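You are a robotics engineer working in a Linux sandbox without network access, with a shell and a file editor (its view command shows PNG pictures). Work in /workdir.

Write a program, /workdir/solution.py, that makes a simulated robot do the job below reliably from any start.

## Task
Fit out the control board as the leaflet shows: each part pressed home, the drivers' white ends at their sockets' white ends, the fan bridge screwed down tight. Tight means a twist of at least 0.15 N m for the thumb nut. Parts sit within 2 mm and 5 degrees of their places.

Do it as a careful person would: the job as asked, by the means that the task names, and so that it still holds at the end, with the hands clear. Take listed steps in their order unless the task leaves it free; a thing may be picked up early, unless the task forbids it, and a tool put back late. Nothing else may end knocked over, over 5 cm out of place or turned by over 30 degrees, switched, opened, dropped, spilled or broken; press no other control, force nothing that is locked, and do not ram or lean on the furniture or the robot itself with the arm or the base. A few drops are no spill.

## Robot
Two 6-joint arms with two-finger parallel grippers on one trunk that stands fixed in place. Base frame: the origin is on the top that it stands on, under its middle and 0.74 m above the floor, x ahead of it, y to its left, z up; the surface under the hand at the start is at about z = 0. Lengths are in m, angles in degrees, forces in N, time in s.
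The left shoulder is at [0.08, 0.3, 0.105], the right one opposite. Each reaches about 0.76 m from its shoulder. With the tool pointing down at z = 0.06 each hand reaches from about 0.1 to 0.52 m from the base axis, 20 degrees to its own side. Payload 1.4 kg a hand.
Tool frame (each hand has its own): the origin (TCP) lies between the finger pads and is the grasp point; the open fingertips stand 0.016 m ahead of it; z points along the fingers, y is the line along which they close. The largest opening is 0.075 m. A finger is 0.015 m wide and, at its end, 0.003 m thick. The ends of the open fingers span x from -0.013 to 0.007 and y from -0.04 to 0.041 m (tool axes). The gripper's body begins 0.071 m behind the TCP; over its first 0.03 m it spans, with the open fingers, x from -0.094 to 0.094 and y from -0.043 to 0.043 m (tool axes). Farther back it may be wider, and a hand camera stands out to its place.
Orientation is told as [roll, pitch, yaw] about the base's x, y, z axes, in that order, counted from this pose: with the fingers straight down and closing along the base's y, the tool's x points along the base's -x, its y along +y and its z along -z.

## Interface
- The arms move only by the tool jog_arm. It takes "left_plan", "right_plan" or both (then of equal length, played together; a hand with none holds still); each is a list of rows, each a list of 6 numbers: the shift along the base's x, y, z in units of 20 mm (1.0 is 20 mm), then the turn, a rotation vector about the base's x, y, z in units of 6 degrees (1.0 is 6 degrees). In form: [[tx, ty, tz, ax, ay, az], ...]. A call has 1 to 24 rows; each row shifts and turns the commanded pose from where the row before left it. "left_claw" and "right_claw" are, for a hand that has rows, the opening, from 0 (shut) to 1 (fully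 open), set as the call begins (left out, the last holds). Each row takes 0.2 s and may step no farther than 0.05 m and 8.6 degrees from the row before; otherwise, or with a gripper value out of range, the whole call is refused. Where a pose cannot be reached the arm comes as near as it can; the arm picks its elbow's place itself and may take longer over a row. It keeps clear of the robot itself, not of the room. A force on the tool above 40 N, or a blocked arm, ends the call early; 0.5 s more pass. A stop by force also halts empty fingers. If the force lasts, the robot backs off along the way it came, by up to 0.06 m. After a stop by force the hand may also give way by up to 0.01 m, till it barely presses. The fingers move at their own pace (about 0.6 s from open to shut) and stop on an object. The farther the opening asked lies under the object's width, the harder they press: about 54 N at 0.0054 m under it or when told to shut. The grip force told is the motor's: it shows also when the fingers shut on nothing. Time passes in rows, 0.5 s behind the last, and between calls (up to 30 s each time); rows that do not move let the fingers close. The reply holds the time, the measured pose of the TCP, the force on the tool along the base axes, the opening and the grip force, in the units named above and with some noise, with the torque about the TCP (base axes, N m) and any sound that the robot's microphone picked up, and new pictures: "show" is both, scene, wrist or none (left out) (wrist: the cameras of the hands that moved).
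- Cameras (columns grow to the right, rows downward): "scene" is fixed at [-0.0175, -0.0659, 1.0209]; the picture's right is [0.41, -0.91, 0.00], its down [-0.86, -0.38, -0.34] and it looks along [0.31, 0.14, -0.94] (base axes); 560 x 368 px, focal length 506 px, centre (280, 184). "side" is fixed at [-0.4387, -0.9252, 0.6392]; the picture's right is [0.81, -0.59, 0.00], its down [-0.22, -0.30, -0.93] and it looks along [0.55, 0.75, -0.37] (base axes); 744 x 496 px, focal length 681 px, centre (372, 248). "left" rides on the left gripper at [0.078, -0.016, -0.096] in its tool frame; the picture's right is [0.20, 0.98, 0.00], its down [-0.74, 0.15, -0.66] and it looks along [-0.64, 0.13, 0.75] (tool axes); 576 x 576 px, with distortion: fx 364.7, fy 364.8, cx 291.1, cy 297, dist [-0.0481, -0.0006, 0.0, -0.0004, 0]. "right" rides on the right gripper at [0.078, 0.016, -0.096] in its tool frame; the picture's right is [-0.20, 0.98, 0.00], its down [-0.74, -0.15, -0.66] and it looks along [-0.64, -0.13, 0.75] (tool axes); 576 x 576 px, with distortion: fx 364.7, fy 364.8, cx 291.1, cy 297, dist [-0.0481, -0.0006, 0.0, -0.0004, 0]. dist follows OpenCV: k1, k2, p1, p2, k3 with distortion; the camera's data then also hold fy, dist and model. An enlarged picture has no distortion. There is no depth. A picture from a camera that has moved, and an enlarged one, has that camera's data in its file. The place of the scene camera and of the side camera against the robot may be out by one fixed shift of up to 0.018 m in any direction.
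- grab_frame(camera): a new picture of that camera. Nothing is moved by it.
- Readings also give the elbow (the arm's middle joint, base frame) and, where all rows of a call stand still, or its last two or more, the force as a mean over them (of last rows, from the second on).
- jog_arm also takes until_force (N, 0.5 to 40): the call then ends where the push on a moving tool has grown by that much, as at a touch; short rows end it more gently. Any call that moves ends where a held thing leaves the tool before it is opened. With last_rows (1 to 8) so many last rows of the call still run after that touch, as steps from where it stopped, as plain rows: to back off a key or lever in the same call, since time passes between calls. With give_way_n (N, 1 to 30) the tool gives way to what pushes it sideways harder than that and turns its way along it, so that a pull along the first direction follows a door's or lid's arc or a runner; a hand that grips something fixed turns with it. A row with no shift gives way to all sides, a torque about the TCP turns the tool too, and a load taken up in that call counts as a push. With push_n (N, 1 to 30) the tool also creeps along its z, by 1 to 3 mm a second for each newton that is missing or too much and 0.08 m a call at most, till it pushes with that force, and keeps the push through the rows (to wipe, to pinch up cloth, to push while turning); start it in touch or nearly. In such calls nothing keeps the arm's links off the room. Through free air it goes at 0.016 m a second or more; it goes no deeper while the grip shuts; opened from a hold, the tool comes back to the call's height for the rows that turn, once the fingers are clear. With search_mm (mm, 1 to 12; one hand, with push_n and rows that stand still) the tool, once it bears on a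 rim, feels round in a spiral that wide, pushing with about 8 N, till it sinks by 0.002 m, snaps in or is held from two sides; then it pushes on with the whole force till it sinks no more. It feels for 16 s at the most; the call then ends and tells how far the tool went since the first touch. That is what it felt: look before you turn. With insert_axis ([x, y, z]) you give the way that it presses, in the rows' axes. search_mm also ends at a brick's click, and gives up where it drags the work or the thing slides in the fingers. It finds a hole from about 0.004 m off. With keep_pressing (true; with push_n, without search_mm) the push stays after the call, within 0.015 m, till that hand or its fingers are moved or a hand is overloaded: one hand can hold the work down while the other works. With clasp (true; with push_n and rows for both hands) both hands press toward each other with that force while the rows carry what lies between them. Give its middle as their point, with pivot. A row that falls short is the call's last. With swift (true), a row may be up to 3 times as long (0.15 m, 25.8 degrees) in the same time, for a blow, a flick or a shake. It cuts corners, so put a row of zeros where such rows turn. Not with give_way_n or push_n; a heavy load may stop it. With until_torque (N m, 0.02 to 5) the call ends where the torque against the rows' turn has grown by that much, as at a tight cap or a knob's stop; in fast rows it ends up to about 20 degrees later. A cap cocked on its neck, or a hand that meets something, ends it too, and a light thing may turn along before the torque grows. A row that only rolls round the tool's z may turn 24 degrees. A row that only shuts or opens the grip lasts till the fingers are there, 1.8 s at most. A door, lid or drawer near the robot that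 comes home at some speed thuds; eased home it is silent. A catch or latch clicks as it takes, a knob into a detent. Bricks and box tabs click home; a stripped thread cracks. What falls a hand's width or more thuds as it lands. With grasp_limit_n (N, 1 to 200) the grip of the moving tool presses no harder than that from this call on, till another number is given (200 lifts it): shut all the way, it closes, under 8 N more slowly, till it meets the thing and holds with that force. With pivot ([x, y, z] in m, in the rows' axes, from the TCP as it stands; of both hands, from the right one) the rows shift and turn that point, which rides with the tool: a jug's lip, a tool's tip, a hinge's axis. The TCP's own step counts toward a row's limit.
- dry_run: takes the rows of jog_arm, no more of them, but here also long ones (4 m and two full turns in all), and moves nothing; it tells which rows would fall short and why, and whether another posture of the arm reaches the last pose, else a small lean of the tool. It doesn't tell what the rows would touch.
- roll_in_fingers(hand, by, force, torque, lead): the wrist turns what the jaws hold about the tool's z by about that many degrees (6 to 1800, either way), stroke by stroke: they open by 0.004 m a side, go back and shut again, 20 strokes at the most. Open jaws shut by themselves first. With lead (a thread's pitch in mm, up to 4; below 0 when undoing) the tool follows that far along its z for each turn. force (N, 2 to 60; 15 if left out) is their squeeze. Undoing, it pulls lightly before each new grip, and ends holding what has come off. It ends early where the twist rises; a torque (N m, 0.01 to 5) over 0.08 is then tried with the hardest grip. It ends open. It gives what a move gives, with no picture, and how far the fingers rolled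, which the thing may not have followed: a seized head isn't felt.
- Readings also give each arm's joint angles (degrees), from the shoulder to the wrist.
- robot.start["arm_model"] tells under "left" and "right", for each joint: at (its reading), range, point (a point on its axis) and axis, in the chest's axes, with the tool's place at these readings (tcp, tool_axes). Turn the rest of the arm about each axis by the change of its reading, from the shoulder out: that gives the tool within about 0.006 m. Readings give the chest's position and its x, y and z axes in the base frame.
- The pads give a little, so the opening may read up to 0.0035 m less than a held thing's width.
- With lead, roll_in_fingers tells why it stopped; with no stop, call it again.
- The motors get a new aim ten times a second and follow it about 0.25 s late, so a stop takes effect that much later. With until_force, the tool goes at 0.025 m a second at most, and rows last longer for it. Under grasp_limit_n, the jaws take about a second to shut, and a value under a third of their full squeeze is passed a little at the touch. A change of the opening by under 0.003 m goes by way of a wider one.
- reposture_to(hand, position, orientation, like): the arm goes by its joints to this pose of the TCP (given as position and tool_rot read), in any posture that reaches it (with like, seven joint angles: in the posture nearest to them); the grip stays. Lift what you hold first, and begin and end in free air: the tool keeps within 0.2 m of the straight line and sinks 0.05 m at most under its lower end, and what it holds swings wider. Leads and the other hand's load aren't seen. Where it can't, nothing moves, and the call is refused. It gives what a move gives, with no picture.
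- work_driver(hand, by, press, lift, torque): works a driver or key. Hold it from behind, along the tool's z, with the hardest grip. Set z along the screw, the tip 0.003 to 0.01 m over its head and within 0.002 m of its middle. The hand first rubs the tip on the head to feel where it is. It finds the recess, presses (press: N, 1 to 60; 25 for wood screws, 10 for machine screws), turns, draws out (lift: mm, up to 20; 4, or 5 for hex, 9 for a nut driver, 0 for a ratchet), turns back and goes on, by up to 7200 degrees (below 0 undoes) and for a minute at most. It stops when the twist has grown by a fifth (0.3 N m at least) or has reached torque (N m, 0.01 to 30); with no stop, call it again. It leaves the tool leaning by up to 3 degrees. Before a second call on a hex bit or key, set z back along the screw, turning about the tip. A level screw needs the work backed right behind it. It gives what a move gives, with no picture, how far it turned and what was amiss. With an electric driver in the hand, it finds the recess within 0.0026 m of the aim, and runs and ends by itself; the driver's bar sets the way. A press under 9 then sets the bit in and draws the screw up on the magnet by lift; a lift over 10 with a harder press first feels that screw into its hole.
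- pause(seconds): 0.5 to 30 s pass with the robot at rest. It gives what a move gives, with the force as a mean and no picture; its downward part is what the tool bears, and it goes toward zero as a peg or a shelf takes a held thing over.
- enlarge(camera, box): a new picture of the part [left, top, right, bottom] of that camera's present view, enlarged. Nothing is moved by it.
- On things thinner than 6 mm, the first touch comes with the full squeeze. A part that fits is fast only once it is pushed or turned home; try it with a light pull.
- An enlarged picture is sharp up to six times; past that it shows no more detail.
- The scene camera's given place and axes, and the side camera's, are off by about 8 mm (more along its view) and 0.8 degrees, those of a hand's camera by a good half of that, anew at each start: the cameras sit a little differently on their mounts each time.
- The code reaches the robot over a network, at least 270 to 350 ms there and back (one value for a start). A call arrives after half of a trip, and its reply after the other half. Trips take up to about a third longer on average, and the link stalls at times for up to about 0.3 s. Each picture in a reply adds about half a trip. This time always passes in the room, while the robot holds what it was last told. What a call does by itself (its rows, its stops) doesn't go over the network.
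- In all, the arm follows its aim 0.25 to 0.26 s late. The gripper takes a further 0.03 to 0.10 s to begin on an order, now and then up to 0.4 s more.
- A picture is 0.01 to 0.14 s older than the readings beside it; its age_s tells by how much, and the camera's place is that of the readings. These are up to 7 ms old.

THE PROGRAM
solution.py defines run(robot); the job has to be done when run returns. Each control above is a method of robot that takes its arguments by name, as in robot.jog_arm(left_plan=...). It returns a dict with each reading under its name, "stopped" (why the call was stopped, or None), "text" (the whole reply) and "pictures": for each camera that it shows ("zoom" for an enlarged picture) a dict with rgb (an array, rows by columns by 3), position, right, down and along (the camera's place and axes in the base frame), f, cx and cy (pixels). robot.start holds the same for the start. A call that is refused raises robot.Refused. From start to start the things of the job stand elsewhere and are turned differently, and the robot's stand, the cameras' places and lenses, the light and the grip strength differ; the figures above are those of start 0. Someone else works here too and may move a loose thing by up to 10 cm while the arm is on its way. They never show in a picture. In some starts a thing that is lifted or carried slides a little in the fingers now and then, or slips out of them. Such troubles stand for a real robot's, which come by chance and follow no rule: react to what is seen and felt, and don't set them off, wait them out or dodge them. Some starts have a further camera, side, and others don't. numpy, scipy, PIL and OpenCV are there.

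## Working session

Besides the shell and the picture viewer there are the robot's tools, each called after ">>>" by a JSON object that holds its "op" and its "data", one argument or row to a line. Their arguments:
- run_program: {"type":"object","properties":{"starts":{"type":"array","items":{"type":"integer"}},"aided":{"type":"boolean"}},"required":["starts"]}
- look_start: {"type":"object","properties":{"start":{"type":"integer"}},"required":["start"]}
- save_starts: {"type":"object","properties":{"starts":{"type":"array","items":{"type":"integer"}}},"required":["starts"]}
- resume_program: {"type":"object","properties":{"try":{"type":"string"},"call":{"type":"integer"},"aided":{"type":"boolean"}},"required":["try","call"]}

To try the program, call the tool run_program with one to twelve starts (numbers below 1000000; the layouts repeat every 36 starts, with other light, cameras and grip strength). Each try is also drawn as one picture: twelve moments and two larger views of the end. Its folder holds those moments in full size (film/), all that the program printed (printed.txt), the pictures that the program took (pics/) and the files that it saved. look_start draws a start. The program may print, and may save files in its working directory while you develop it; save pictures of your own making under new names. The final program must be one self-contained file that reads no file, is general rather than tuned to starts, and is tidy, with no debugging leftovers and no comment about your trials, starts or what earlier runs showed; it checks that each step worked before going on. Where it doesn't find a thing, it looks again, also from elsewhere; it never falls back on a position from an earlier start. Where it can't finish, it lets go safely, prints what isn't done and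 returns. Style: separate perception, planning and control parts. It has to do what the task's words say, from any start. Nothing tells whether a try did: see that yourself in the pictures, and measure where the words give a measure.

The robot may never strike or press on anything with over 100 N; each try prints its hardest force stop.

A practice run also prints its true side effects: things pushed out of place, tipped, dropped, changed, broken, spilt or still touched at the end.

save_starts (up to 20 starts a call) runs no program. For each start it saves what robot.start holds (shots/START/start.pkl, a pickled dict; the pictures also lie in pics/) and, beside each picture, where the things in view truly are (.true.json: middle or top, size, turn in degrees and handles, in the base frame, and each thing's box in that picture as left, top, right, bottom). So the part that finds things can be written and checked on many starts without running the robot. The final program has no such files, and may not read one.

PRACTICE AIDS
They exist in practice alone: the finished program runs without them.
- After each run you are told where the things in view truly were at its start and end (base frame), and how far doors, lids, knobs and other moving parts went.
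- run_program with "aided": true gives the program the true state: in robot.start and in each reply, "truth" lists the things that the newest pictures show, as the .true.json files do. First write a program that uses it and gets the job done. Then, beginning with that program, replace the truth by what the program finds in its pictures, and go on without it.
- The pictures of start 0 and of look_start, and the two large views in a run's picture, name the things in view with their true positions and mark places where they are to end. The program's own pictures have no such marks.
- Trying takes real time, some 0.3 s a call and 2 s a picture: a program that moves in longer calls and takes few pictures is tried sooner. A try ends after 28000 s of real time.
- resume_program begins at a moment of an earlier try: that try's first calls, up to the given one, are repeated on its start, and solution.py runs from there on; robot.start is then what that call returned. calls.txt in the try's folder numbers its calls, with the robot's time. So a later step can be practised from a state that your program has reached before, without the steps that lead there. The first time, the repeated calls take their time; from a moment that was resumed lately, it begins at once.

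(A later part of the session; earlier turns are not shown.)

```bash
cd /workdir && cat src/50_space.py src/55_grasps.py
```

```text
# ======================================================================================
# Planning: free space, routes and viewpoints
# ======================================================================================

DOWN = np.diag([-1.0, 1.0, -1.0])


def box_between(where, lo, hi):
    """A box is the pose of its middle and its half sizes."""
    return where @ pose((np.asarray(lo) + hi) / 2), (np.asarray(hi, float) - lo) / 2


def bounding_boxes(shape, where):
    return [box_between(where, shape.lo.min(0), shape.hi.max(0))]


def solid_boxes(shape, where):
    return [box_between(where, lo, hi) for lo, hi in zip(shape.lo, shape.hi) if hi[2] - lo[2] > 1.5]


def box_blockers(boxes):
    return [(Shape([block(0, 0, 2 * half[0], 2 * half[1], -half[2], half[2], "black")]), where) for where, half in boxes]


def box_gaps(points, radii, boxes, within):
    """For each set of spheres, the least distance to each box (`within` at most)."""
    gaps = np.full((len(points), len(boxes)), float(within))
    flat = points.reshape(-1, 3)
    owner, radii = np.repeat(np.arange(len(points)), points.shape[1]), np.tile(radii, len(points))
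    low = np.flatnonzero(flat[:, 2] - radii < 50 + within)
    sets = [(flat[rows], owner[rows], radii[rows], flat[rows].T.copy()) for rows in (low, slice(None))]
    for k, (where, half) in enumerate(boxes):
        middle, extent = where[:3, 3], np.abs(where[:3, :3]) @ half + within
        spots, owners, sizes, axes = sets[int(middle[2] + extent[2] > 50 + within)]
        near = np.flatnonzero(np.abs(axes[0] - middle[0]) < extent[0] + sizes)
        near = near[(np.abs(spots[near, 1:] - middle[1:]) < extent[1:] + sizes[near, None]).all(1)]
        beyond = np.abs((spots[near] - middle) @ where[:3, :3]) - half
        distance = np.linalg.norm(np.maximum(beyond, 0), axis=1) + np.minimum(beyond.max(1), 0)
        np.minimum.at(gaps[:, k], owners[near], distance - sizes[near])
    return gaps


def finger_points(opening, shut_to):
    """Points on the outer faces of the open fingers and on the edges of their inner faces when shut."""
    points = []
    for z in (16, 14.5, 11, 7, 3, -2, -8, -15, -23, -32, -41, -52, -69):
        back, front, inner, outer = (np.interp(-z, -FINGER[:, 0], column) for column in FINGER.T[1:])
        across = np.linspace(back, front, int((front - back) / (3.5 + 0.14 * (16 - z))) + 2)
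        for side in (-1, 1):
            points += [(x, side * (opening / 2 + outer), z) for x in across]
            points += [(x, side * (shut_to / 2 + inner), z) for x in (back, front)]
    return points


class Reach:
    """Where one arm can go, and how close it then comes to the things around; it shuns joints that gave trouble."""

    def __init__(self, model, terrain):
        self.model, self.kinematics, self.terrain, self.shunned = model, model.kinematics, terrain, []
        self.side = np.sign(self.kinematics.base[1])

    def hand(self, opening, shut_to=None, load=None):
        """Spheres in the tool's frame that cover the hand, and a load (shape, pose) in it."""
        points = finger_points(opening, opening if shut_to is None else shut_to)
        points += [(x, y, z) for x in (-94, -69, -44, -19, 6) for y in (-45, -22, 0, 22, 45) for z in (-69, -90)]
        points += list(apply(self.model.told_mount, list(itertools.product((-11, 0, 11), (-11, 0, 11), (0, -14, -28)))))
        points = np.array(points)
        radii = 0.03 * np.maximum(np.linalg.norm(points - (0, 0, 10), axis=1) - 20, 0)
        extra = [(-44, 0, -115, 34), (-44, 0, -140, 34), (10, 0, -135, 10), (35, 0, -128, 10), (60, 0, -120, 10)]
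        if load is not None:
            shape, where = load
            lo, hi = shape.lo.min(0), shape.hi.max(0)
            grid = itertools.product(*(np.linspace(a, b, int((b - a) / 14) + 2) for a, b in zip(lo, hi)))
            extra += [(*point, 0.5) for point in apply(where, list(grid))]
        return np.r_[np.c_[points, radii], extra]

    def limbs(self, tools):
        return apply(self.model.foot, self.kinematics.limbs(inv(self.model.foot) @ tools))

    def gaps(self, tools, hand, boxes, within):
        """Distances of hand and arm to each box, the terrain, the arm itself and the table, for a stack of tool poses."""
        points = np.einsum("kij,nj->kni", tools[:, :3, :3], hand[:, :3]) + tools[:, None, :3, 3]
        limbs = self.limbs(tools)
        forearm = [limbs[:, 1] + share * (limbs[:, 2] - limbs[:, 1]) for share in (0.3, 0.55, 0.8)]
        arm = np.concatenate([limbs[:, 1:], np.stack(forearm, 1)], 1)
        spheres, radii = np.concatenate([points, arm], 1), np.r_[hand[:, 3], 50, 46, 40, 42, 36, 36, 36]
        table = (spheres[..., 2] - radii).min(1)
        upper = limbs[:, 1] - limbs[:, 0]
        from_shoulder = points[:, ::4] - limbs[:, :1]
        share = np.clip(np.einsum("kni,ki->kn", from_shoulder, upper) / self.kinematics.upper ** 2, 0, 1)
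        own = (np.linalg.norm(from_shoulder - share[..., None] * upper[:, None], axis=2) - hand[::4, 3] - 38).min(1)
        terrain = (self.terrain.gaps(spheres) - radii).min(1)
        return np.minimum(np.c_[box_gaps(spheres, radii, boxes, within), terrain, own, table], within)

    def joint_costs(self, tools):
        joints = self.model.rough_joints(tools)
        margin = self.kinematics.margin(joints)
        shunned = sum(3.5 * (np.abs(joints - q).max(-1) < 12) for q in self.shunned)
        return np.where(margin > 2.5, (np.maximum(9 - margin, 0) / 6) ** 2 + shunned, np.inf)

    def sway(self, tools):
        """A cost for fine work with the elbow so straight that the arm sways."""
        return np.nan_to_num(np.maximum(72 - self.model.rough_joints(tools)[:, 2], 0) / 12) ** 2

    def blind(self, tools, point, boxes):
        """For each tool pose, whether a box stands between the camera and a point."""
        sights = unit((tools @ self.model.mount)[:, :3, 3] - point)
        along = point + sights[:, None] * np.arange(20, 90, 6)[:, None]
        return box_gaps(along, np.full(along.shape[1], 3.0), boxes, 1.0).min(1, initial=1) < 0

    def costs(self, tools, hand, boxes, lift=0.0, comfort=6.0, table=True):
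        """How awkward each tool pose is, with a straight lift from it: 0 in open space, infinite where it can't be had."""
        costs = self.joint_costs(tools) + np.minimum(self.joint_costs(pose(EZ * lift) @ tools), 12)
        for rows in np.array_split(np.flatnonzero(np.isfinite(costs)), np.isfinite(costs).sum() // 400 + 1):
            if len(rows):
                gaps = self.gaps(tools[rows], hand, boxes, comfort)[:, :None if table else -1]
                costs[rows] += np.where(gaps.min(1) > 0.2, 2 * np.sum((1 - gaps / comfort) ** 2, axis=1), np.inf)
        return costs

    def limb_boxes(self, q, girth):
        limbs = self.limbs(self.model.tool(q))
        return [box_between(pose(a, rot_between(EZ, b - a)), np.full(3, -girth), girth + EZ * np.linalg.norm(b - a))
                for a, b in zip(limbs[:-1], limbs[1:])]

    def bulk(self, q):
        """Boxes round the arm as it stands, for the other arm to keep clear of."""
        tool = self.model.tool(q)
        hand = [box_between(tool, (-100, -65, -150), (15, 65, 16)), box_between(tool, (0, -40, -140), (115, 40, -80))]
        return hand + self.limb_boxes(q, 45)

    def lifted(self, q, shift):
        """Joints with the tool shifted, as nearly as the arm can."""
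        moved = self.kinematics.joints(shifted(self.kinematics.forward(q), shift))
        return np.clip(q if np.isnan(moved).any() else moved, *(self.kinematics.range + (1.5, -1.5)).T)

    def ways(self, start, goal, hand):
        """Ways from joints to joints: straight, then raised and drawn in more and more, then by detours."""
        steps = int(max(np.abs(goal - start).max() / 6, 2)) + 1
        swell = np.sin(np.linspace(0, np.pi, steps))[:, None]
        chance = np.random.default_rng(0)
        plain = [(np.zeros(6), *option) for option in sorted(itertools.product((0, 50, 110), (0, 48, 66, 100, 160)), key=sum)]
        detours = [(chance.normal(0, 8 + k / 4, 6), 0, 66) for k in range(60)]
        for bulge, inward, level in plain + detours:
            way = [start]
            for q, share in zip(np.linspace(start, goal, steps) + swell * bulge, np.minimum(2 * swell, 1)):
                tool = self.model.tool(q)
                lowest = (apply(tool, hand[:, :3])[:, 2] - hand[:, 3]).min()
                outward = unit((tool[:3, 3] - self.kinematics.base) * (1, 1, 0))
                way.append(self.lifted(q, EZ * max(level - lowest, 0) - outward * inward * share))
            yield np.array(way + [goal])

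    def route(self, start, goal, hand, boxes, margin=14.0):
        """The first way that keeps the margin, or else the clearest that will do."""
        best = (4 - margin, None)
        for way in self.ways(start, goal, hand):
            tools = np.array([self.model.tool(q) for q in resample(way, self.kinematics, 0.35)])
            gaps = self.gaps(tools, hand, boxes, margin).min(1)
            run = np.r_[0, np.cumsum(np.linalg.norm(np.diff(tools[:, :3, 3], axis=0), axis=1))]
            wanted = np.minimum(margin, np.minimum(gaps[0] + 0.2 * run, gaps[-1] + 0.2 * (run[-1] - run)) - 1)
            slack = np.nan_to_num(gaps - wanted, nan=-99).min()
            if slack >= 0:
                return way
            best = max(best, (slack, way), key=lambda option: option[0])
        return best[1]

    def viewpoints(self, target, distances, boxes, margin=20.0, sight=(0.0, -0.33, 1.0)):
        """Tool poses from which the camera has a free sight of a point, and the directions of sight."""
        turns = itertools.product(range(-40, 50, 10), (-30, -15, 0, 15, 30), range(-180, 180, 20))
        rotations = Rotation.from_euler("yxz", list(turns), degrees=True).as_matrix() @ DOWN
        ray = self.model.mount[:3, :3] @ unit(np.array(sight))
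        rotations = rotations[(rotations @ ray)[:, 2] < -0.6]
        tools = np.tile(np.eye(4), (len(distances), len(rotations), 1, 1))
        tools[..., :3, :3] = rotations
        for row, distance in zip(tools, distances):
            row[:, :3, 3] = target - rotations @ (self.model.mount[:3, 3] + ray * distance)
        tools = tools.reshape(-1, 4, 4)
        tools = tools[self.joint_costs(tools) < 0.3]
        tools = tools[self.gaps(tools, self.hand(FULL_OPENING)[::2], boxes, margin).min(1) >= margin]
        sights = tools[:, :3, :3] @ ray
        along = target - sights[:, None] * np.arange(24, min(distances), 10)[:, None]
        apart = box_gaps(target[None, None], np.zeros(1), boxes, 9.0)[0] > 2
        free = (box_gaps(along, np.full(along.shape[1], 8.0), boxes, 1.0)[:, apart] > 0).all(1)
        return tools[free], sights[free]


def resample(way, kinematics, pace=1.0, ease=False):
    """Joint angles along a way, a row's step apart at most; with `ease`, gentler at both ends."""
    dense = np.concatenate([np.linspace(a, b, int(np.abs(b - a).max() / 2) + 1, endpoint=False)
                            for a, b in zip(way[:-1], way[1:])] + [way[-1:]])
    tools = [kinematics.forward(q) for q in dense]
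    sizes = [max(np.divide(pose_gap(a, b), (40, 7.5)).max(), 1e-6) for a, b in zip(tools[:-1], tools[1:])]
    run = np.r_[0, np.cumsum(np.maximum(sizes, np.abs(np.diff(dense, axis=0)).max(1) / 10))] / pace
    count = int(np.ceil(run[-1])) + 2 * ease
    speeds = np.minimum(1.0, 0.35 * np.minimum(np.arange(count), np.arange(count)[::-1]) + 0.3) if ease else np.ones(count)
    marks = np.r_[0, np.cumsum(speeds)] / speeds.sum() * run[-1]
    return np.column_stack([np.interp(marks, run, column) for column in dense.T])


# ======================================================================================
# Planning: grasps, and setting a part down to grasp it anew
# ======================================================================================

SPARE_OPENING, RELEASE_OPENING = 11.0, 5.0
SET_DOWN_COST = 8.0
STROKE_STEP = 6


@dataclass
class Grasps:
    """Tool poses in a part's frame; those of one `family` differ by a shift only."""
    poses: np.ndarray
    widths: np.ndarray
    costs: np.ndarray
    family: np.ndarray


def beside_finger(points, places, margin):
    """Which points, shifted to each place (x, z) in the tool's frame, lie within a finger's outline."""
    x, z = points[:, 0] + places[:, :1], points[:, 2] + places[:, 1:]
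    back, front = (np.interp(-z, -FINGER[:, 0], FINGER[:, k]) for k in (1, 2))
    return (z < 16 + margin) & (z > -6) & (x > back - margin) & (x < front + margin)


@lru_cache(maxsize=None)
def grasps_of(kind):
    rows, flips = [], (0,) if 180 in kind.turns else (0, 180)
    for family, ((heading, width, length, bottom, top), flip, lean) in enumerate(itertools.product(kind.holds, flips, kind.leans)):
        places = np.array(list(itertools.product(np.arange(-12, 7, 2.0), np.arange(0, 19, min(1.5, (top - bottom) / 6)))))
        closing = rot(EZ * (heading + flip)) @ EX
        approach = rot(closing * lean) @ -EZ
        R = np.column_stack([np.cross(closing, approach), closing, approach])
        grid = np.array(list(itertools.product(np.linspace(-0.47, 0.47, 15) * length, np.linspace(-0.47, 0.47, 15) * (top - bottom))))
        face = np.outer(grid[:, 0], np.cross(EZ, closing)) + np.outer(grid[:, 1], EZ)
        wider = kind.shape.corners[np.abs(kind.shape.corners @ closing) > width / 2 + 1] - EZ * (top + bottom) / 2
        on_pad, in_the_way = beside_finger(face @ R, places, -0.5), beside_finger(wider @ R, places, 1.5).any(1)
        share = on_pad.mean(1) + 1e-6
        askew = np.abs(on_pad @ grid[:, 0]) / (share * len(grid))
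        costs = (45 / (share * length * (top - bottom))) ** 2 + (askew / 4) ** 2 + 2.0 * (1 - share) ** 2
        costs += (min(abs(lean), 60) / 60) ** 2 + ((places[:, 1] - 9) / 14) ** 2 + 99 * in_the_way
        for k in np.flatnonzero(costs < min(costs.min() + 2.8, 30)):
            origin = EZ * (top + bottom) / 2 - R @ (places[k, 0], 0, places[k, 1])
            rows.append((pose(origin, R), width, costs[k], family))
    return Grasps(*(np.array(column) for column in zip(*rows)))


def grasp_costs(reach, grasps, where, boxes, spare, lift, among=True):
    """The cost of each grasp (or of those among them) on a part that has this pose and is to be lifted so high."""
    costs = np.full(len(grasps.poses), np.inf)
    wanted = among & np.isfinite(floor_costs(grasps, where))
    for width in np.unique(grasps.widths[wanted]):
        rows = np.flatnonzero(wanted & (grasps.widths == width))
        costs[rows] = reach.costs(where @ grasps.poses[rows], reach.hand(width + spare, width), boxes, lift)
    return costs


def floor_costs(grasps, where):
    """The part of each grasp's cost that comes from the table alone, roughly."""
    x, y, z, margin = np.array([(-6.3, 5, 15.5, 0), (6.2, 5, 15, 0), (-94, 28, -52, 3), (-94, 45, -90, 4),
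                                (86, 27, -89, 3), (104, 27, -110, 4)]).T
    up = (where @ grasps.poses)[:, 2, :, None]
    gaps = (up[:, 0] * x - np.abs(up[:, 1]) * (y + grasps.widths[:, None] / 2) + up[:, 2] * z + up[:, 3] - margin).min(1)
    return np.where(gaps > 0.2, 2 * np.maximum(1 - gaps / 6, 0) ** 2, np.inf)


def way_out(kind, where, board):
    """The level shift that frees a part which is caught under the printed board; zero if it isn't caught."""
    corners, lo, hi = apply(inv(board) @ where, kind.shape.corners), BOARD.lo[0, :2], BOARD.hi[0, :2]
    if not np.any((corners[:, 2] < -3) & np.all((corners[:, :2] > lo - 1) & (corners[:, :2] < hi + 1), axis=1)):
        return np.zeros(3)
    lengths = np.r_[hi - corners[:, :2].min(0), corners[:, :2].max(0) - lo]
    return board[:3, :3] @ (EX, EY, -EX, -EY)[lengths.argmin()] * (lengths.min() + 6)


def resting_pose(kind, spot, up, heading):
    R = rot(EZ * heading) @ rot_between(up, EZ)
    middle = R @ kind.shape.centre
    return pose((spot[0] - middle[0], spot[1] - middle[1], -(kind.shape.corners @ R[2]).min()), R)


def slanted(kind, up, where):
    """An axis of rest, leaned toward the one that is up now by no more than lets the part tip the rest of the way."""
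    aside = where[2, :3] - up * (up @ where[2, :3])
    corners = kind.shape.corners - kind.shape.centre
    height = -(corners @ up).min()
    foot = -(corners[corners @ up < 0.7 - height] @ unit(aside)).min()
    return unit(up + aside * np.clip(0.5 * foot / height, 0, 0.18))


@dataclass
class Move:
    """One arm takes a part from the source and leaves it at the target; `cost` counts later moves too."""
    cost: float
    arm: int
    grasp: np.ndarray
    width: float
    spare: float
    source: np.ndarray
    target: np.ndarray
    final: bool


class MovePlanner:
    """Finds the next move of a part toward its place; `boxes` holds the obstacles for each arm."""

    def __init__(self, reaches, kind, boxes, board, spots, spare):
        self.reaches, self.kind, self.boxes, self.board = reaches, kind, boxes, board
        self.grasps, self.spots, self.spare = grasps_of(kind), spots, spare

    def best_turns(self, where, cost_of):
        """For each arm and grasp, the least cost over the part's like poses, and the pose that has it."""
        poses = like_poses(self.kind, where)
        costs = np.array([[cost_of(reach, boxes, each) for reach, boxes in zip(self.reaches, self.boxes)] for each in poses])
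        return costs.min(0), poses[costs.argmin(0)]

    def taking(self, where):
        slide = way_out(self.kind, where, self.board)

        def cost_of(reach, boxes, source):
            costs = grasp_costs(reach, self.grasps, source, boxes, self.spare, 12)
            for share in (0.33, 0.67, 1) if slide.any() else ():
                costs += np.minimum(grasp_costs(reach, self.grasps, shifted(source, share * slide), boxes, 0, 12, costs < np.inf), 30) / 3
            rows = np.flatnonzero(costs < np.inf)
            tools = source @ self.grasps.poses[rows]
            costs[rows] += 5 * reach.blind(pose(30 * EZ) @ tools, apply(source, self.kind.shape.centre), boxes)
            costs[rows] += np.minimum(reach.sway(tools), 12) * slide.any()
            return costs
        return self.best_turns(where, cost_of)

    def seating(self, seat):
        def cost_of(reach, boxes, goal):
            home = grasp_costs(reach, self.grasps, goal, boxes, RELEASE_OPENING, self.kind.pins + 4)
            partly = grasp_costs(reach, self.grasps, shifted(goal, EZ * (self.kind.pins - 4)), boxes, RELEASE_OPENING, 8, np.isinf(home))
            return np.minimum(home, partly + 4) + np.minimum(reach.sway(goal @ self.grasps.poses), 5)
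        return self.best_turns(seat, cost_of)

    def cheapest(self, table, sources, target, final):
        arm, grasp = np.unravel_index(table.argmin(), table.shape)
        return Move(float(table[arm, grasp]) + SET_DOWN_COST * (not final), arm, self.grasps.poses[grasp], self.grasps.widths[grasp],
                    self.spare, sources[arm, grasp], target[arm, grasp] if final else target, final)

    def through(self, values, sources, rests):
        """The cheapest way to each resting pose, given what each arm's grasps have cost so far."""
        moves = []
        for up in rests:
            poses = np.array([resting_pose(self.kind, spot, up, heading) for spot in self.spots for heading in range(0, 360, 20)])
            costs = np.full((len(poses),) + values.shape, np.inf, np.float32)
            for arm, (reach, boxes) in enumerate(zip(self.reaches, self.boxes)):
                total = values[arm] + self.grasps.costs + floor_costs(self.grasps, poses[0])
                order = np.argsort(total)[:np.isfinite(total).sum()]
                chosen = order[np.unique(self.grasps.family[order], return_index=True)[1]]
                for width in np.unique(self.grasps.widths[chosen]):
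                    rows = chosen[self.grasps.widths[chosen] == width]
                    tools = (poses[:, None] @ self.grasps.poses[rows]).reshape(-1, 4, 4)
                    found = reach.costs(tools, reach.hand(width + SPARE_OPENING)[::-3], boxes, 25, comfort=16, table=False)
                    costs[:, arm, rows] = found.reshape(len(poses), -1) + total[rows]
            moves += [self.cheapest(table, sources, where, False) for where, table in zip(poses, costs)]
        return moves

    def aside(self, where, slant=0.0):
        """The best move that sets the part down elsewhere, or None; set down on a slant, it tips the rest of the way."""
        rests = [unit(up + slant * where[2, :3]) for up in self.kind.rests] + [-EZ] * int(where[2, 2] < -0.9)
        moves = self.through(*self.taking(where), rests) if self.spots else []
        return min((move for move in moves if move.cost < np.inf), key=lambda move: move.cost - 12 * move.target[2, 2], default=None)

    def toward(self, where, seat, tried):
        """The first move of the cheapest plan of up to three moves, or None; it shuns rests that were tried."""
        kind, (taking, sources), (seating, goals) = self.kind, self.taking(where), self.seating(seat)
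        best = self.cheapest(taking + self.grasps.costs + seating, sources, goals, True)
        if best.cost > 1.5 * SET_DOWN_COST and self.spots:
            firsts = [replace(first, cost=first.cost + 5 * sum(up @ first.target[2, :3] > 0.8 for up in tried))
                      for first in self.through(taking, sources, [slanted(kind, up, where) for up in kind.rests])]
            lasts = self.through(seating, goals, kind.rests)
            onward = [last.cost - SET_DOWN_COST for last in lasts]
            best = min([best] + [replace(first, cost=first.cost + rest) for first, rest in zip(firsts, onward)], key=lambda move: move.cost)
            for first, last in sorted(zip(firsts, lasts), key=lambda pair: pair[0].cost)[:30:3]:
                if best.cost > max(first.cost + 1.5 * SET_DOWN_COST, 3.5 * SET_DOWN_COST):
                    seconds = self.through(*self.taking(last.target), [slanted(kind, kind.rests[0], last.target)])
                    rest = min(second.cost + rest for second, rest in zip(seconds, onward))
                    best = min(best, replace(first, cost=first.cost + rest), key=lambda move: move.cost)
        return best if best.cost < np.inf else None


def plan_stroke(reach, seat, boxes):
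    """The longest clockwise run of tool poses round a nut that stands on its stud, and its worth."""
    runs = []
    for lean in range(-18, 19, 6):
        grasp = pose(EZ * 16, rot(EY * lean) @ DOWN) @ pose(EZ * -7)
        ring = np.array([seat @ pose(rotation=rot(-EZ * turn)) @ grasp for turn in range(0, 720, STROKE_STEP)])
        blocked = reach.costs(ring, reach.hand(NUT.holds[0][1] + SPARE_OPENING), boxes, NUT.pins) > 1.2
        runs += [(len(run) * STROKE_STEP - 4 * abs(lean), run[1:]) for run in np.split(ring, np.flatnonzero(blocked))]
    return max(runs, key=lambda run: run[0])


def free_spots(boxes, terrain, near, radius, count=4):
    """Places on the table with most room round them, some way apart, where a part of this radius can lie."""
    grid = np.array(list(itertools.product(range(130, 460, 15), range(-330, 331, 15), [2.0])))
    room = np.minimum(box_gaps(grid[:, None], np.zeros(1), boxes, radius + 90).min(1), terrain.gaps(grid))
    worth = np.where(room > radius + 16, room - 0.1 * np.linalg.norm(grid - near, axis=1), -np.inf)
    spots = []
    while len(spots) < count and worth.max() > -np.inf:
        spots.append(grid[worth.argmax()])
        worth[np.linalg.norm(grid - spots[-1], axis=1) < 85] = -np.inf
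    return spots
```

```bash
cd /workdir && cat src/70_eyes.py; cat dev/offline.py
```

```text
# ======================================================================================
# Looking: taking the hands' cameras to where they see what is needed
# ======================================================================================

class Eyes:
    """Keeps the knowledge of the arms and of the bench up to date."""

    def __init__(self, trunk):
        self.trunk, self.bench = trunk, trunk.bench
        self.calibration = Calibration([arm.model for arm in trunk.arms])

    # The arms and the board

    def calibrate(self):
        for arm in self.trunk.arms:
            view = arm.view()
            view.camera = arm.model.mount
            fit = fit_gripper(view, round(arm.gap))
            if fit.support > 0.3:
                self.calibration.add_mount(arm.model, fit)
        for arm in self.trunk.arms:
            seen, tried = 0, []
            while seen < 9 and len(tried) < 18:
                with suppress(Setback):
                    seen += self.sight_board(arm, seen, tried)
            if seen < 5:
                raise Setback("the board was not found")

    def sight_board(self, arm, seen, tried):
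        """Looks at the board from where that teaches most; tells whether it was seen."""
        calibration, model = self.calibration, arm.model
        tried.append(arm.q + 360)
        ahead = pose((350, 70 * (0, 0, 1, -1)[len(tried) % 4], BOARD_HEIGHT))
        expected = ahead if calibration.board is None else calibration.board
        distances = (340,) if seen == 0 else (260, 340) if seen < 3 else (190, 260, 340)
        tools, sights = arm.reach.viewpoints(expected[:3, 3], distances, self.trunk.boxes(arm), 40 if seen < 3 else 20)
        options = [(q, sight) for q, sight in zip(model.rough_joints(tools), sights) if np.abs(q - tried).max(1).min() > 15]

        def worth(option):
            q, sight = option
            far = np.abs(q - arm.q).max()
            if seen == 0:
                return -200 * sight[2] - 0.2 * far
            return np.linalg.slogdet(calibration.doubt(model, q))[1] - (far / (25 * seen + 10)) ** 2

        if not options:
            return False
        tried[-1] = max(options[::len(options) // 250 + 1], key=worth)[0]
        self.trunk.travel(arm, tried[-1])
        doubt = 99 if calibration.board is None else 2.5 * np.sqrt(np.trace(calibration.doubt(model, arm.q)[:3, :3]))
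        view = arm.view(expected[:3, 3], 115 + 1.5 * doubt)
        guesses = [expected] * (calibration.board is not None) + board_by_colour(view, expected[:3, 3])
        fit = find_board(view, guesses, doubt, arm.blockers())
        if fit:
            calibration.add_board(model, arm.q, arm.play, view.camera, fit)
            self.bench.fixtures[BOARD] = calibration.board
        return fit is not None

    # The whole bench

    def survey(self, near=None, kinds=(*SMALL_KINDS, BRIDGE)):
        """Looks over the bench, round a point first if one is given, till no part of these kinds is missing."""
        visited = []
        for sweep in range(3):
            interest = np.float32(WORK_AREA)
            if near is not None:
                interest *= 0.03 + np.exp(-0.5 * np.sum((CELLS - near[:2]) ** 2, axis=2) / 80 ** 2)
            charts = []
            for _ in range(14):
                with suppress(Setback):
                    arm = self.look_from_afar(interest, visited)
                    charts.append(Chart(arm.view(), self.robot_blockers(arm)))
                    interest[grown(charts[-1].shown, -14)] = 0
                    self.find_large_things(charts)
                    self.find_small_parts(arm, charts[-1], thorough=near is not None or sweep > 0)
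                    self.bench.terrain.take(charts, self.bench.outlines())
                unseen = np.sum((interest > 0) & ~self.bench.terrain.paper) / WORK_AREA.sum()
                if not any(map(self.bench.missing, kinds)) and (near is not None or sweep or unseen < 0.1):
                    return
                if unseen < 0.015:
                    break

    def robot_blockers(self, arm):
        boxes = [box for each in self.trunk.arms for box in each.reach.limb_boxes(each.q, 32)[:1]] + self.trunk.body[:2]
        return arm.blockers() + box_blockers(boxes)

    def look_from_afar(self, interest, visited):
        """Takes a camera to where it sees most of what is of interest, not from where it has been."""
        busy = [arm for arm in self.trunk.arms if not self.trunk.is_parked(arm)][-1:] or self.trunk.arms[:1]
        dense = cv2.GaussianBlur(interest[::5, ::5], (0, 0), 6, borderType=cv2.BORDER_CONSTANT)
        dense *= np.where(CELLS[::5, ::5, 1] * busy[0].reach.side > -30, 1.0, 0.2) * (interest[::5, ::5] > 0)
        target = np.r_[CELLS[::5, ::5][np.unravel_index(dense.argmax(), dense.shape)], 0]
        wanted = interest[::10, ::10] > 0
        points, weights = at_level(0)[::10, ::10][wanted], interest[::10, ::10][wanted]
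        interest[grown(hull_of(target[None]), 20)] = 0
        arm = self.trunk.nearest(target)[0]
        tools, _ = arm.reach.viewpoints(np.minimum(target, (470, 999, 0)), (220, 250, 285, 320), self.trunk.boxes(arm), 14)
        if not len(tools):
            raise Setback("no place to look from")
        tools = tools[::len(tools) // 300 + 1]
        lens = {**arm.lens, "f": 0.93 * arm.lens["f"]}
        view = View(lens, arm.model.mount)
        clear, worth = clear_pixels(view, [(gripper_shape(FULL_OPENING), np.eye(4))]), []
        clear = cv2.erode(np.uint8(clear), np.ones((5, 5)), borderValue=0) > 0
        joints = arm.model.rough_joints(tools)
        for tool, q in zip(tools, joints):
            view.camera = tool @ arm.model.mount
            again = sum(np.linalg.norm(view.camera[:3, 3] - eye) < 60 for eye in visited)
            worth.append((weights @ in_sight(view, clear, points) + 1e-3) / (1 + again) / (1 + np.abs(q - arm.q).max() / 400))
        visited.append((tools[np.argmax(worth)] @ arm.model.mount)[:3, 3])
        self.trunk.travel(arm, joints[np.argmax(worth)], FULL_OPENING)
        return arm

    def find_large_things(self, charts):
        for shape, material in ((PAD, "pink"), (STAND, "metal")):
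            if shape not in self.bench.fixtures and (fit := find_flat(charts, shape, material)):
                self.bench.fixtures[shape] = pose((*fit.pose[:2, 3], 0), rot(EZ * heading_of(fit.pose)))
        if self.bench.missing(BRIDGE) and (fit := find_flat(charts, BRIDGE.shape, BRIDGE.colour)):
            self.bench.add(Part(BRIDGE, fit.pose, np.linalg.inv(fit.information)))

    def find_small_parts(self, arm, chart, thorough):
        """Takes an enlarged picture of each spot in a chart that may be a missing part."""
        bench, tried = self.bench, []
        for kind, cue in [(kind, kind.colour or "hole") for kind in SMALL_KINDS] + [(NUT, "gleam")] * thorough:
            lookalikes = ("white", "metal") if cue == "gleam" else ("green", "brass")
            alike = [BOARD] if kind is PLUG and not thorough else [solid for solid in BOARD.solids if solid.material in lookalikes]
            while bench.missing(kind):
                known = [part.corners for part in bench.parts] + [apply(bench.board, each.corners) for each in alike]
                seeds = [seed for seed in chart.seeds(cue, known) if all(np.linalg.norm(seed - other) > 7 for other in tried)]
                if not seeds:
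                    break
                tried.append(seeds[0])
                spot = chart.view.on_level(chart.view.pixels(seeds[0]), seeds[0][2] + bench.level_under(seeds[0]) / 2)
                view = arm.view(spot, 36)
                middle = sample(view.rgb, view.pixels(spot + np.mgrid[-9:10, -9:10, :1].T[0]))
                kinds = [k for k in SMALL_KINDS if k is kind or kind.colour and k.colour and likeness(middle, k.colour).mean() > 0.08]
                sightings = identify([(view, arm.blockers() + bench.blockers(spot))], kinds, spot)
                sightings = [each for each in sightings if all(np.linalg.norm(each.part.middle - p.middle) > 9 for p in bench.parts)]
                if sightings and sightings[0].support > 0.55 and sightings[0].evidence > 38:
                    bench.ground(sightings[0].part)
                    bench.add(sightings[0].part)

    # One part

    def close_views(self, part):
        """Enlarged views (view, blockers) of a part from near by, each from another side."""
        centre, size = part.middle, part.kind.shape.reach
        for arm in self.trunk.nearest(centre):
            boxes = self.trunk.boxes(arm, [part]) + [box_between(pose(centre * (1, 1, 0)), (-size, -size, 0), (size, size, centre[2] + 20))]
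            tools, sights = arm.reach.viewpoints(centre, (170, 200, 235, 280) if size < 40 else (220, 260, 300), boxes, 12)
            joints = arm.model.rough_joints(tools)
            cost = (np.degrees(np.arccos(-sights[:, 2])) / 12 - 2.7) ** 2 + np.linalg.norm(tools[:, :3, 3] - centre, axis=1) / 70
            for _ in range(min(len(tools), 4)):
                k = np.argmin(cost + np.abs(joints - arm.q).max(1) / 40)
                cost = cost + 12 * np.maximum(sights @ sights[k] - 0.55, 0)
                with suppress(Setback):
                    self.trunk.travel(arm, joints[k], FULL_OPENING)
                    self.anchor(arm, centre)
                    yield arm.view(centre, size + 16), arm.blockers() + self.bench.blockers(centre, [part])

    def inspect(self, part):
        """Makes sure of a loose part's pose; if it is gone, it is forgotten and looked for."""
        views, best = [], None
        for sight in itertools.islice(self.close_views(part), 4):
            views.append(sight)
            if len(part.kind.rests) > 1:
                sightings = identify(views, [part.kind], part.middle, guess=part)
            else:
                sightings = [fit_in_views(views[::-1], part.kind, part.pose, 14)]
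            best = sightings[0] if sightings[0].support > 0.5 else None
            if best is None:
                views = []
                if sightings[0].support < 0.25:
                    break
                continue
            shift, turn = np.linalg.norm(offset_from(part.kind, best.part.pose, part.pose).reshape(2, 3), axis=1)
            if lead_of(sightings) > 30 and (len(views) > 1 or shift < 8 and turn < 10 and best.support > 0.65):
                break
        if best is None:
            self.lose(part, part.middle)
            raise Setback(f"the {part.kind.name} is not where it was")
        part.pose, part.covariance = best.part.pose, best.part.covariance
        self.bench.ground(part)
        self.bench.terrain.take([], [part.corners])

    def lose(self, part, near):
        self.bench.parts = [other for other in self.bench.parts if other is not part]
        self.bench.last_seen[part.kind] = near

    def refit(self, arm, part):
        """Brings a part's pose up to date from where the arm stands; tells whether it was seen."""
        self.anchor(arm, part.middle)
        view = arm.view(part.middle, part.kind.shape.reach + 12)
        prior = np.linalg.inv(loosened(part.covariance, 1.2, 0.7))
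        fit = track(view, part.kind, part.pose, prior, arm.blockers() + self.bench.blockers(part.middle, [part]))
        if fit.support > 0.5:
            part.pose, part.covariance = fit.pose, np.linalg.inv(fit.information)
        return fit.support > 0.5

    def measure_load(self, arm, view=None):
        """Finds how the load sits in the fingers; tells whether it was seen."""
        kind, fresh = arm.load.kind, view is None
        view = copy(arm.view(apply(arm.carried, kind.shape.centre), kind.shape.reach + 8) if fresh else view)
        view.camera, hand = arm.model.mount, [(gripper_shape(round(arm.gap)), np.eye(4))]
        loose = belief((1.5, 2, 1.2), (1.5, 4, 3))
        fit = track(view, kind, arm.held, loose, hand, 6)
        if not fresh and np.all(np.abs(difference(fit.pose, arm.held)) < (0.8, 0.5, 0.8, 1.5, 2.5, 1.5)):
            fit = fit_shape(view, kind.shape, fit.pose, belief((0.5, 0.2, 0.5), (0.5, 1.5, 0.5)), 1.0, hand, expected=arm.held)
        if fit.support > 0.4:
            arm.held = fit.pose
        return fit.support > 0.4

    def register(self, arm, point, radius):
        """Trims the arm's pose by a view of the board, or the bridge on it, and measures any load; gives the view."""
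        view = arm.view(point, radius)
        if arm.load and not (self.measure_load(arm, view) or self.measure_load(arm)):
            raise Setback(f"the {arm.load.kind.name} can't be made out in the fingers")
        bridges = [(BRIDGE.shape, part.pose) for part in self.bench.parts if part.home and part.kind is BRIDGE]
        for shape, where in [(BOARD, self.bench.board), *bridges]:
            blockers = arm.blockers() + self.bench.blockers(point, [arm.load, shape])
            fit = fit_shape(view, shape, where, belief(1.5, 0.3), 3.0, blockers)
            if fit.support < 0.6:
                fit = max(fit, fit_shape(view, shape, where, belief(3, 0.5), 7.0, blockers), key=lambda each: each.evidence)
            if fit.support > 0.45 and fit.points > 40:
                arm.trim = where @ inv(fit.pose) @ arm.trim
                view.camera = arm.tool @ arm.model.mount
                return view
        raise Setback("the board can't be made out")

    def anchor(self, arm, point):
        """At a point near the board, trims the arm's pose by the board if that is in sight."""
        local = apply(inv(self.bench.board), point)
        if np.all(np.abs(local[:2]) < (135, 100)):
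            with suppress(Setback):
                self.register(arm, apply(self.bench.board, np.clip(local, (-80, -45, 0), (80, 50, 0))), 60)

    def check_seat(self, arm, part, seat):
        """Sees how a part sits in its place: its offset (shift, turn), or None if it isn't there."""
        kind = part.kind
        view = self.register(arm, seat[:3, 3], kind.shape.reach + 25)
        blockers = arm.blockers() + self.bench.blockers(seat[:3, 3], [part])
        fit = find_in_seat(view, kind, seat, blockers)
        if fit.support < 0.5:
            return None
        part.pose, part.covariance = fit.pose, np.linalg.inv(fit.information)
        return offset_from(kind, fit.pose, seat)
exec(open('/workdir/dev/env.py').read())
KINDS_ALL=[*SMALL_KINDS,BRIDGE]; SHAPES={k.name:k.shape for k in KINDS_ALL}|{'board':BOARD,'pad':PAD,'stand':STAND}
_h=open('/workdir/dev/hooks.py').read()
exec(_h[_h.index('def restore('):_h.index('_advance =')]); exec(_h[_h.index('def show('):_h.index('def trace(')])
def shp(n): return SHAPES[n] if n in SHAPES else gripper_shape(n)
def job_of(run,which=-1,n=None):
    s=int(run.split('start')[1].split('_')[0]); import os
    f=f'/workdir/shots/{s}/start.pkl'
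    st=pickle.load(open(f if os.path.exists(f) else f'/workdir/shots/{s%36}/start.pkl','rb'))
    job=Job(NS(start=st)); states=[k for t,k in logof(run) if t=='state']
    restore(job,states[which] if n is None else [k for k in states if k['n']<=n][-1]); return job
```

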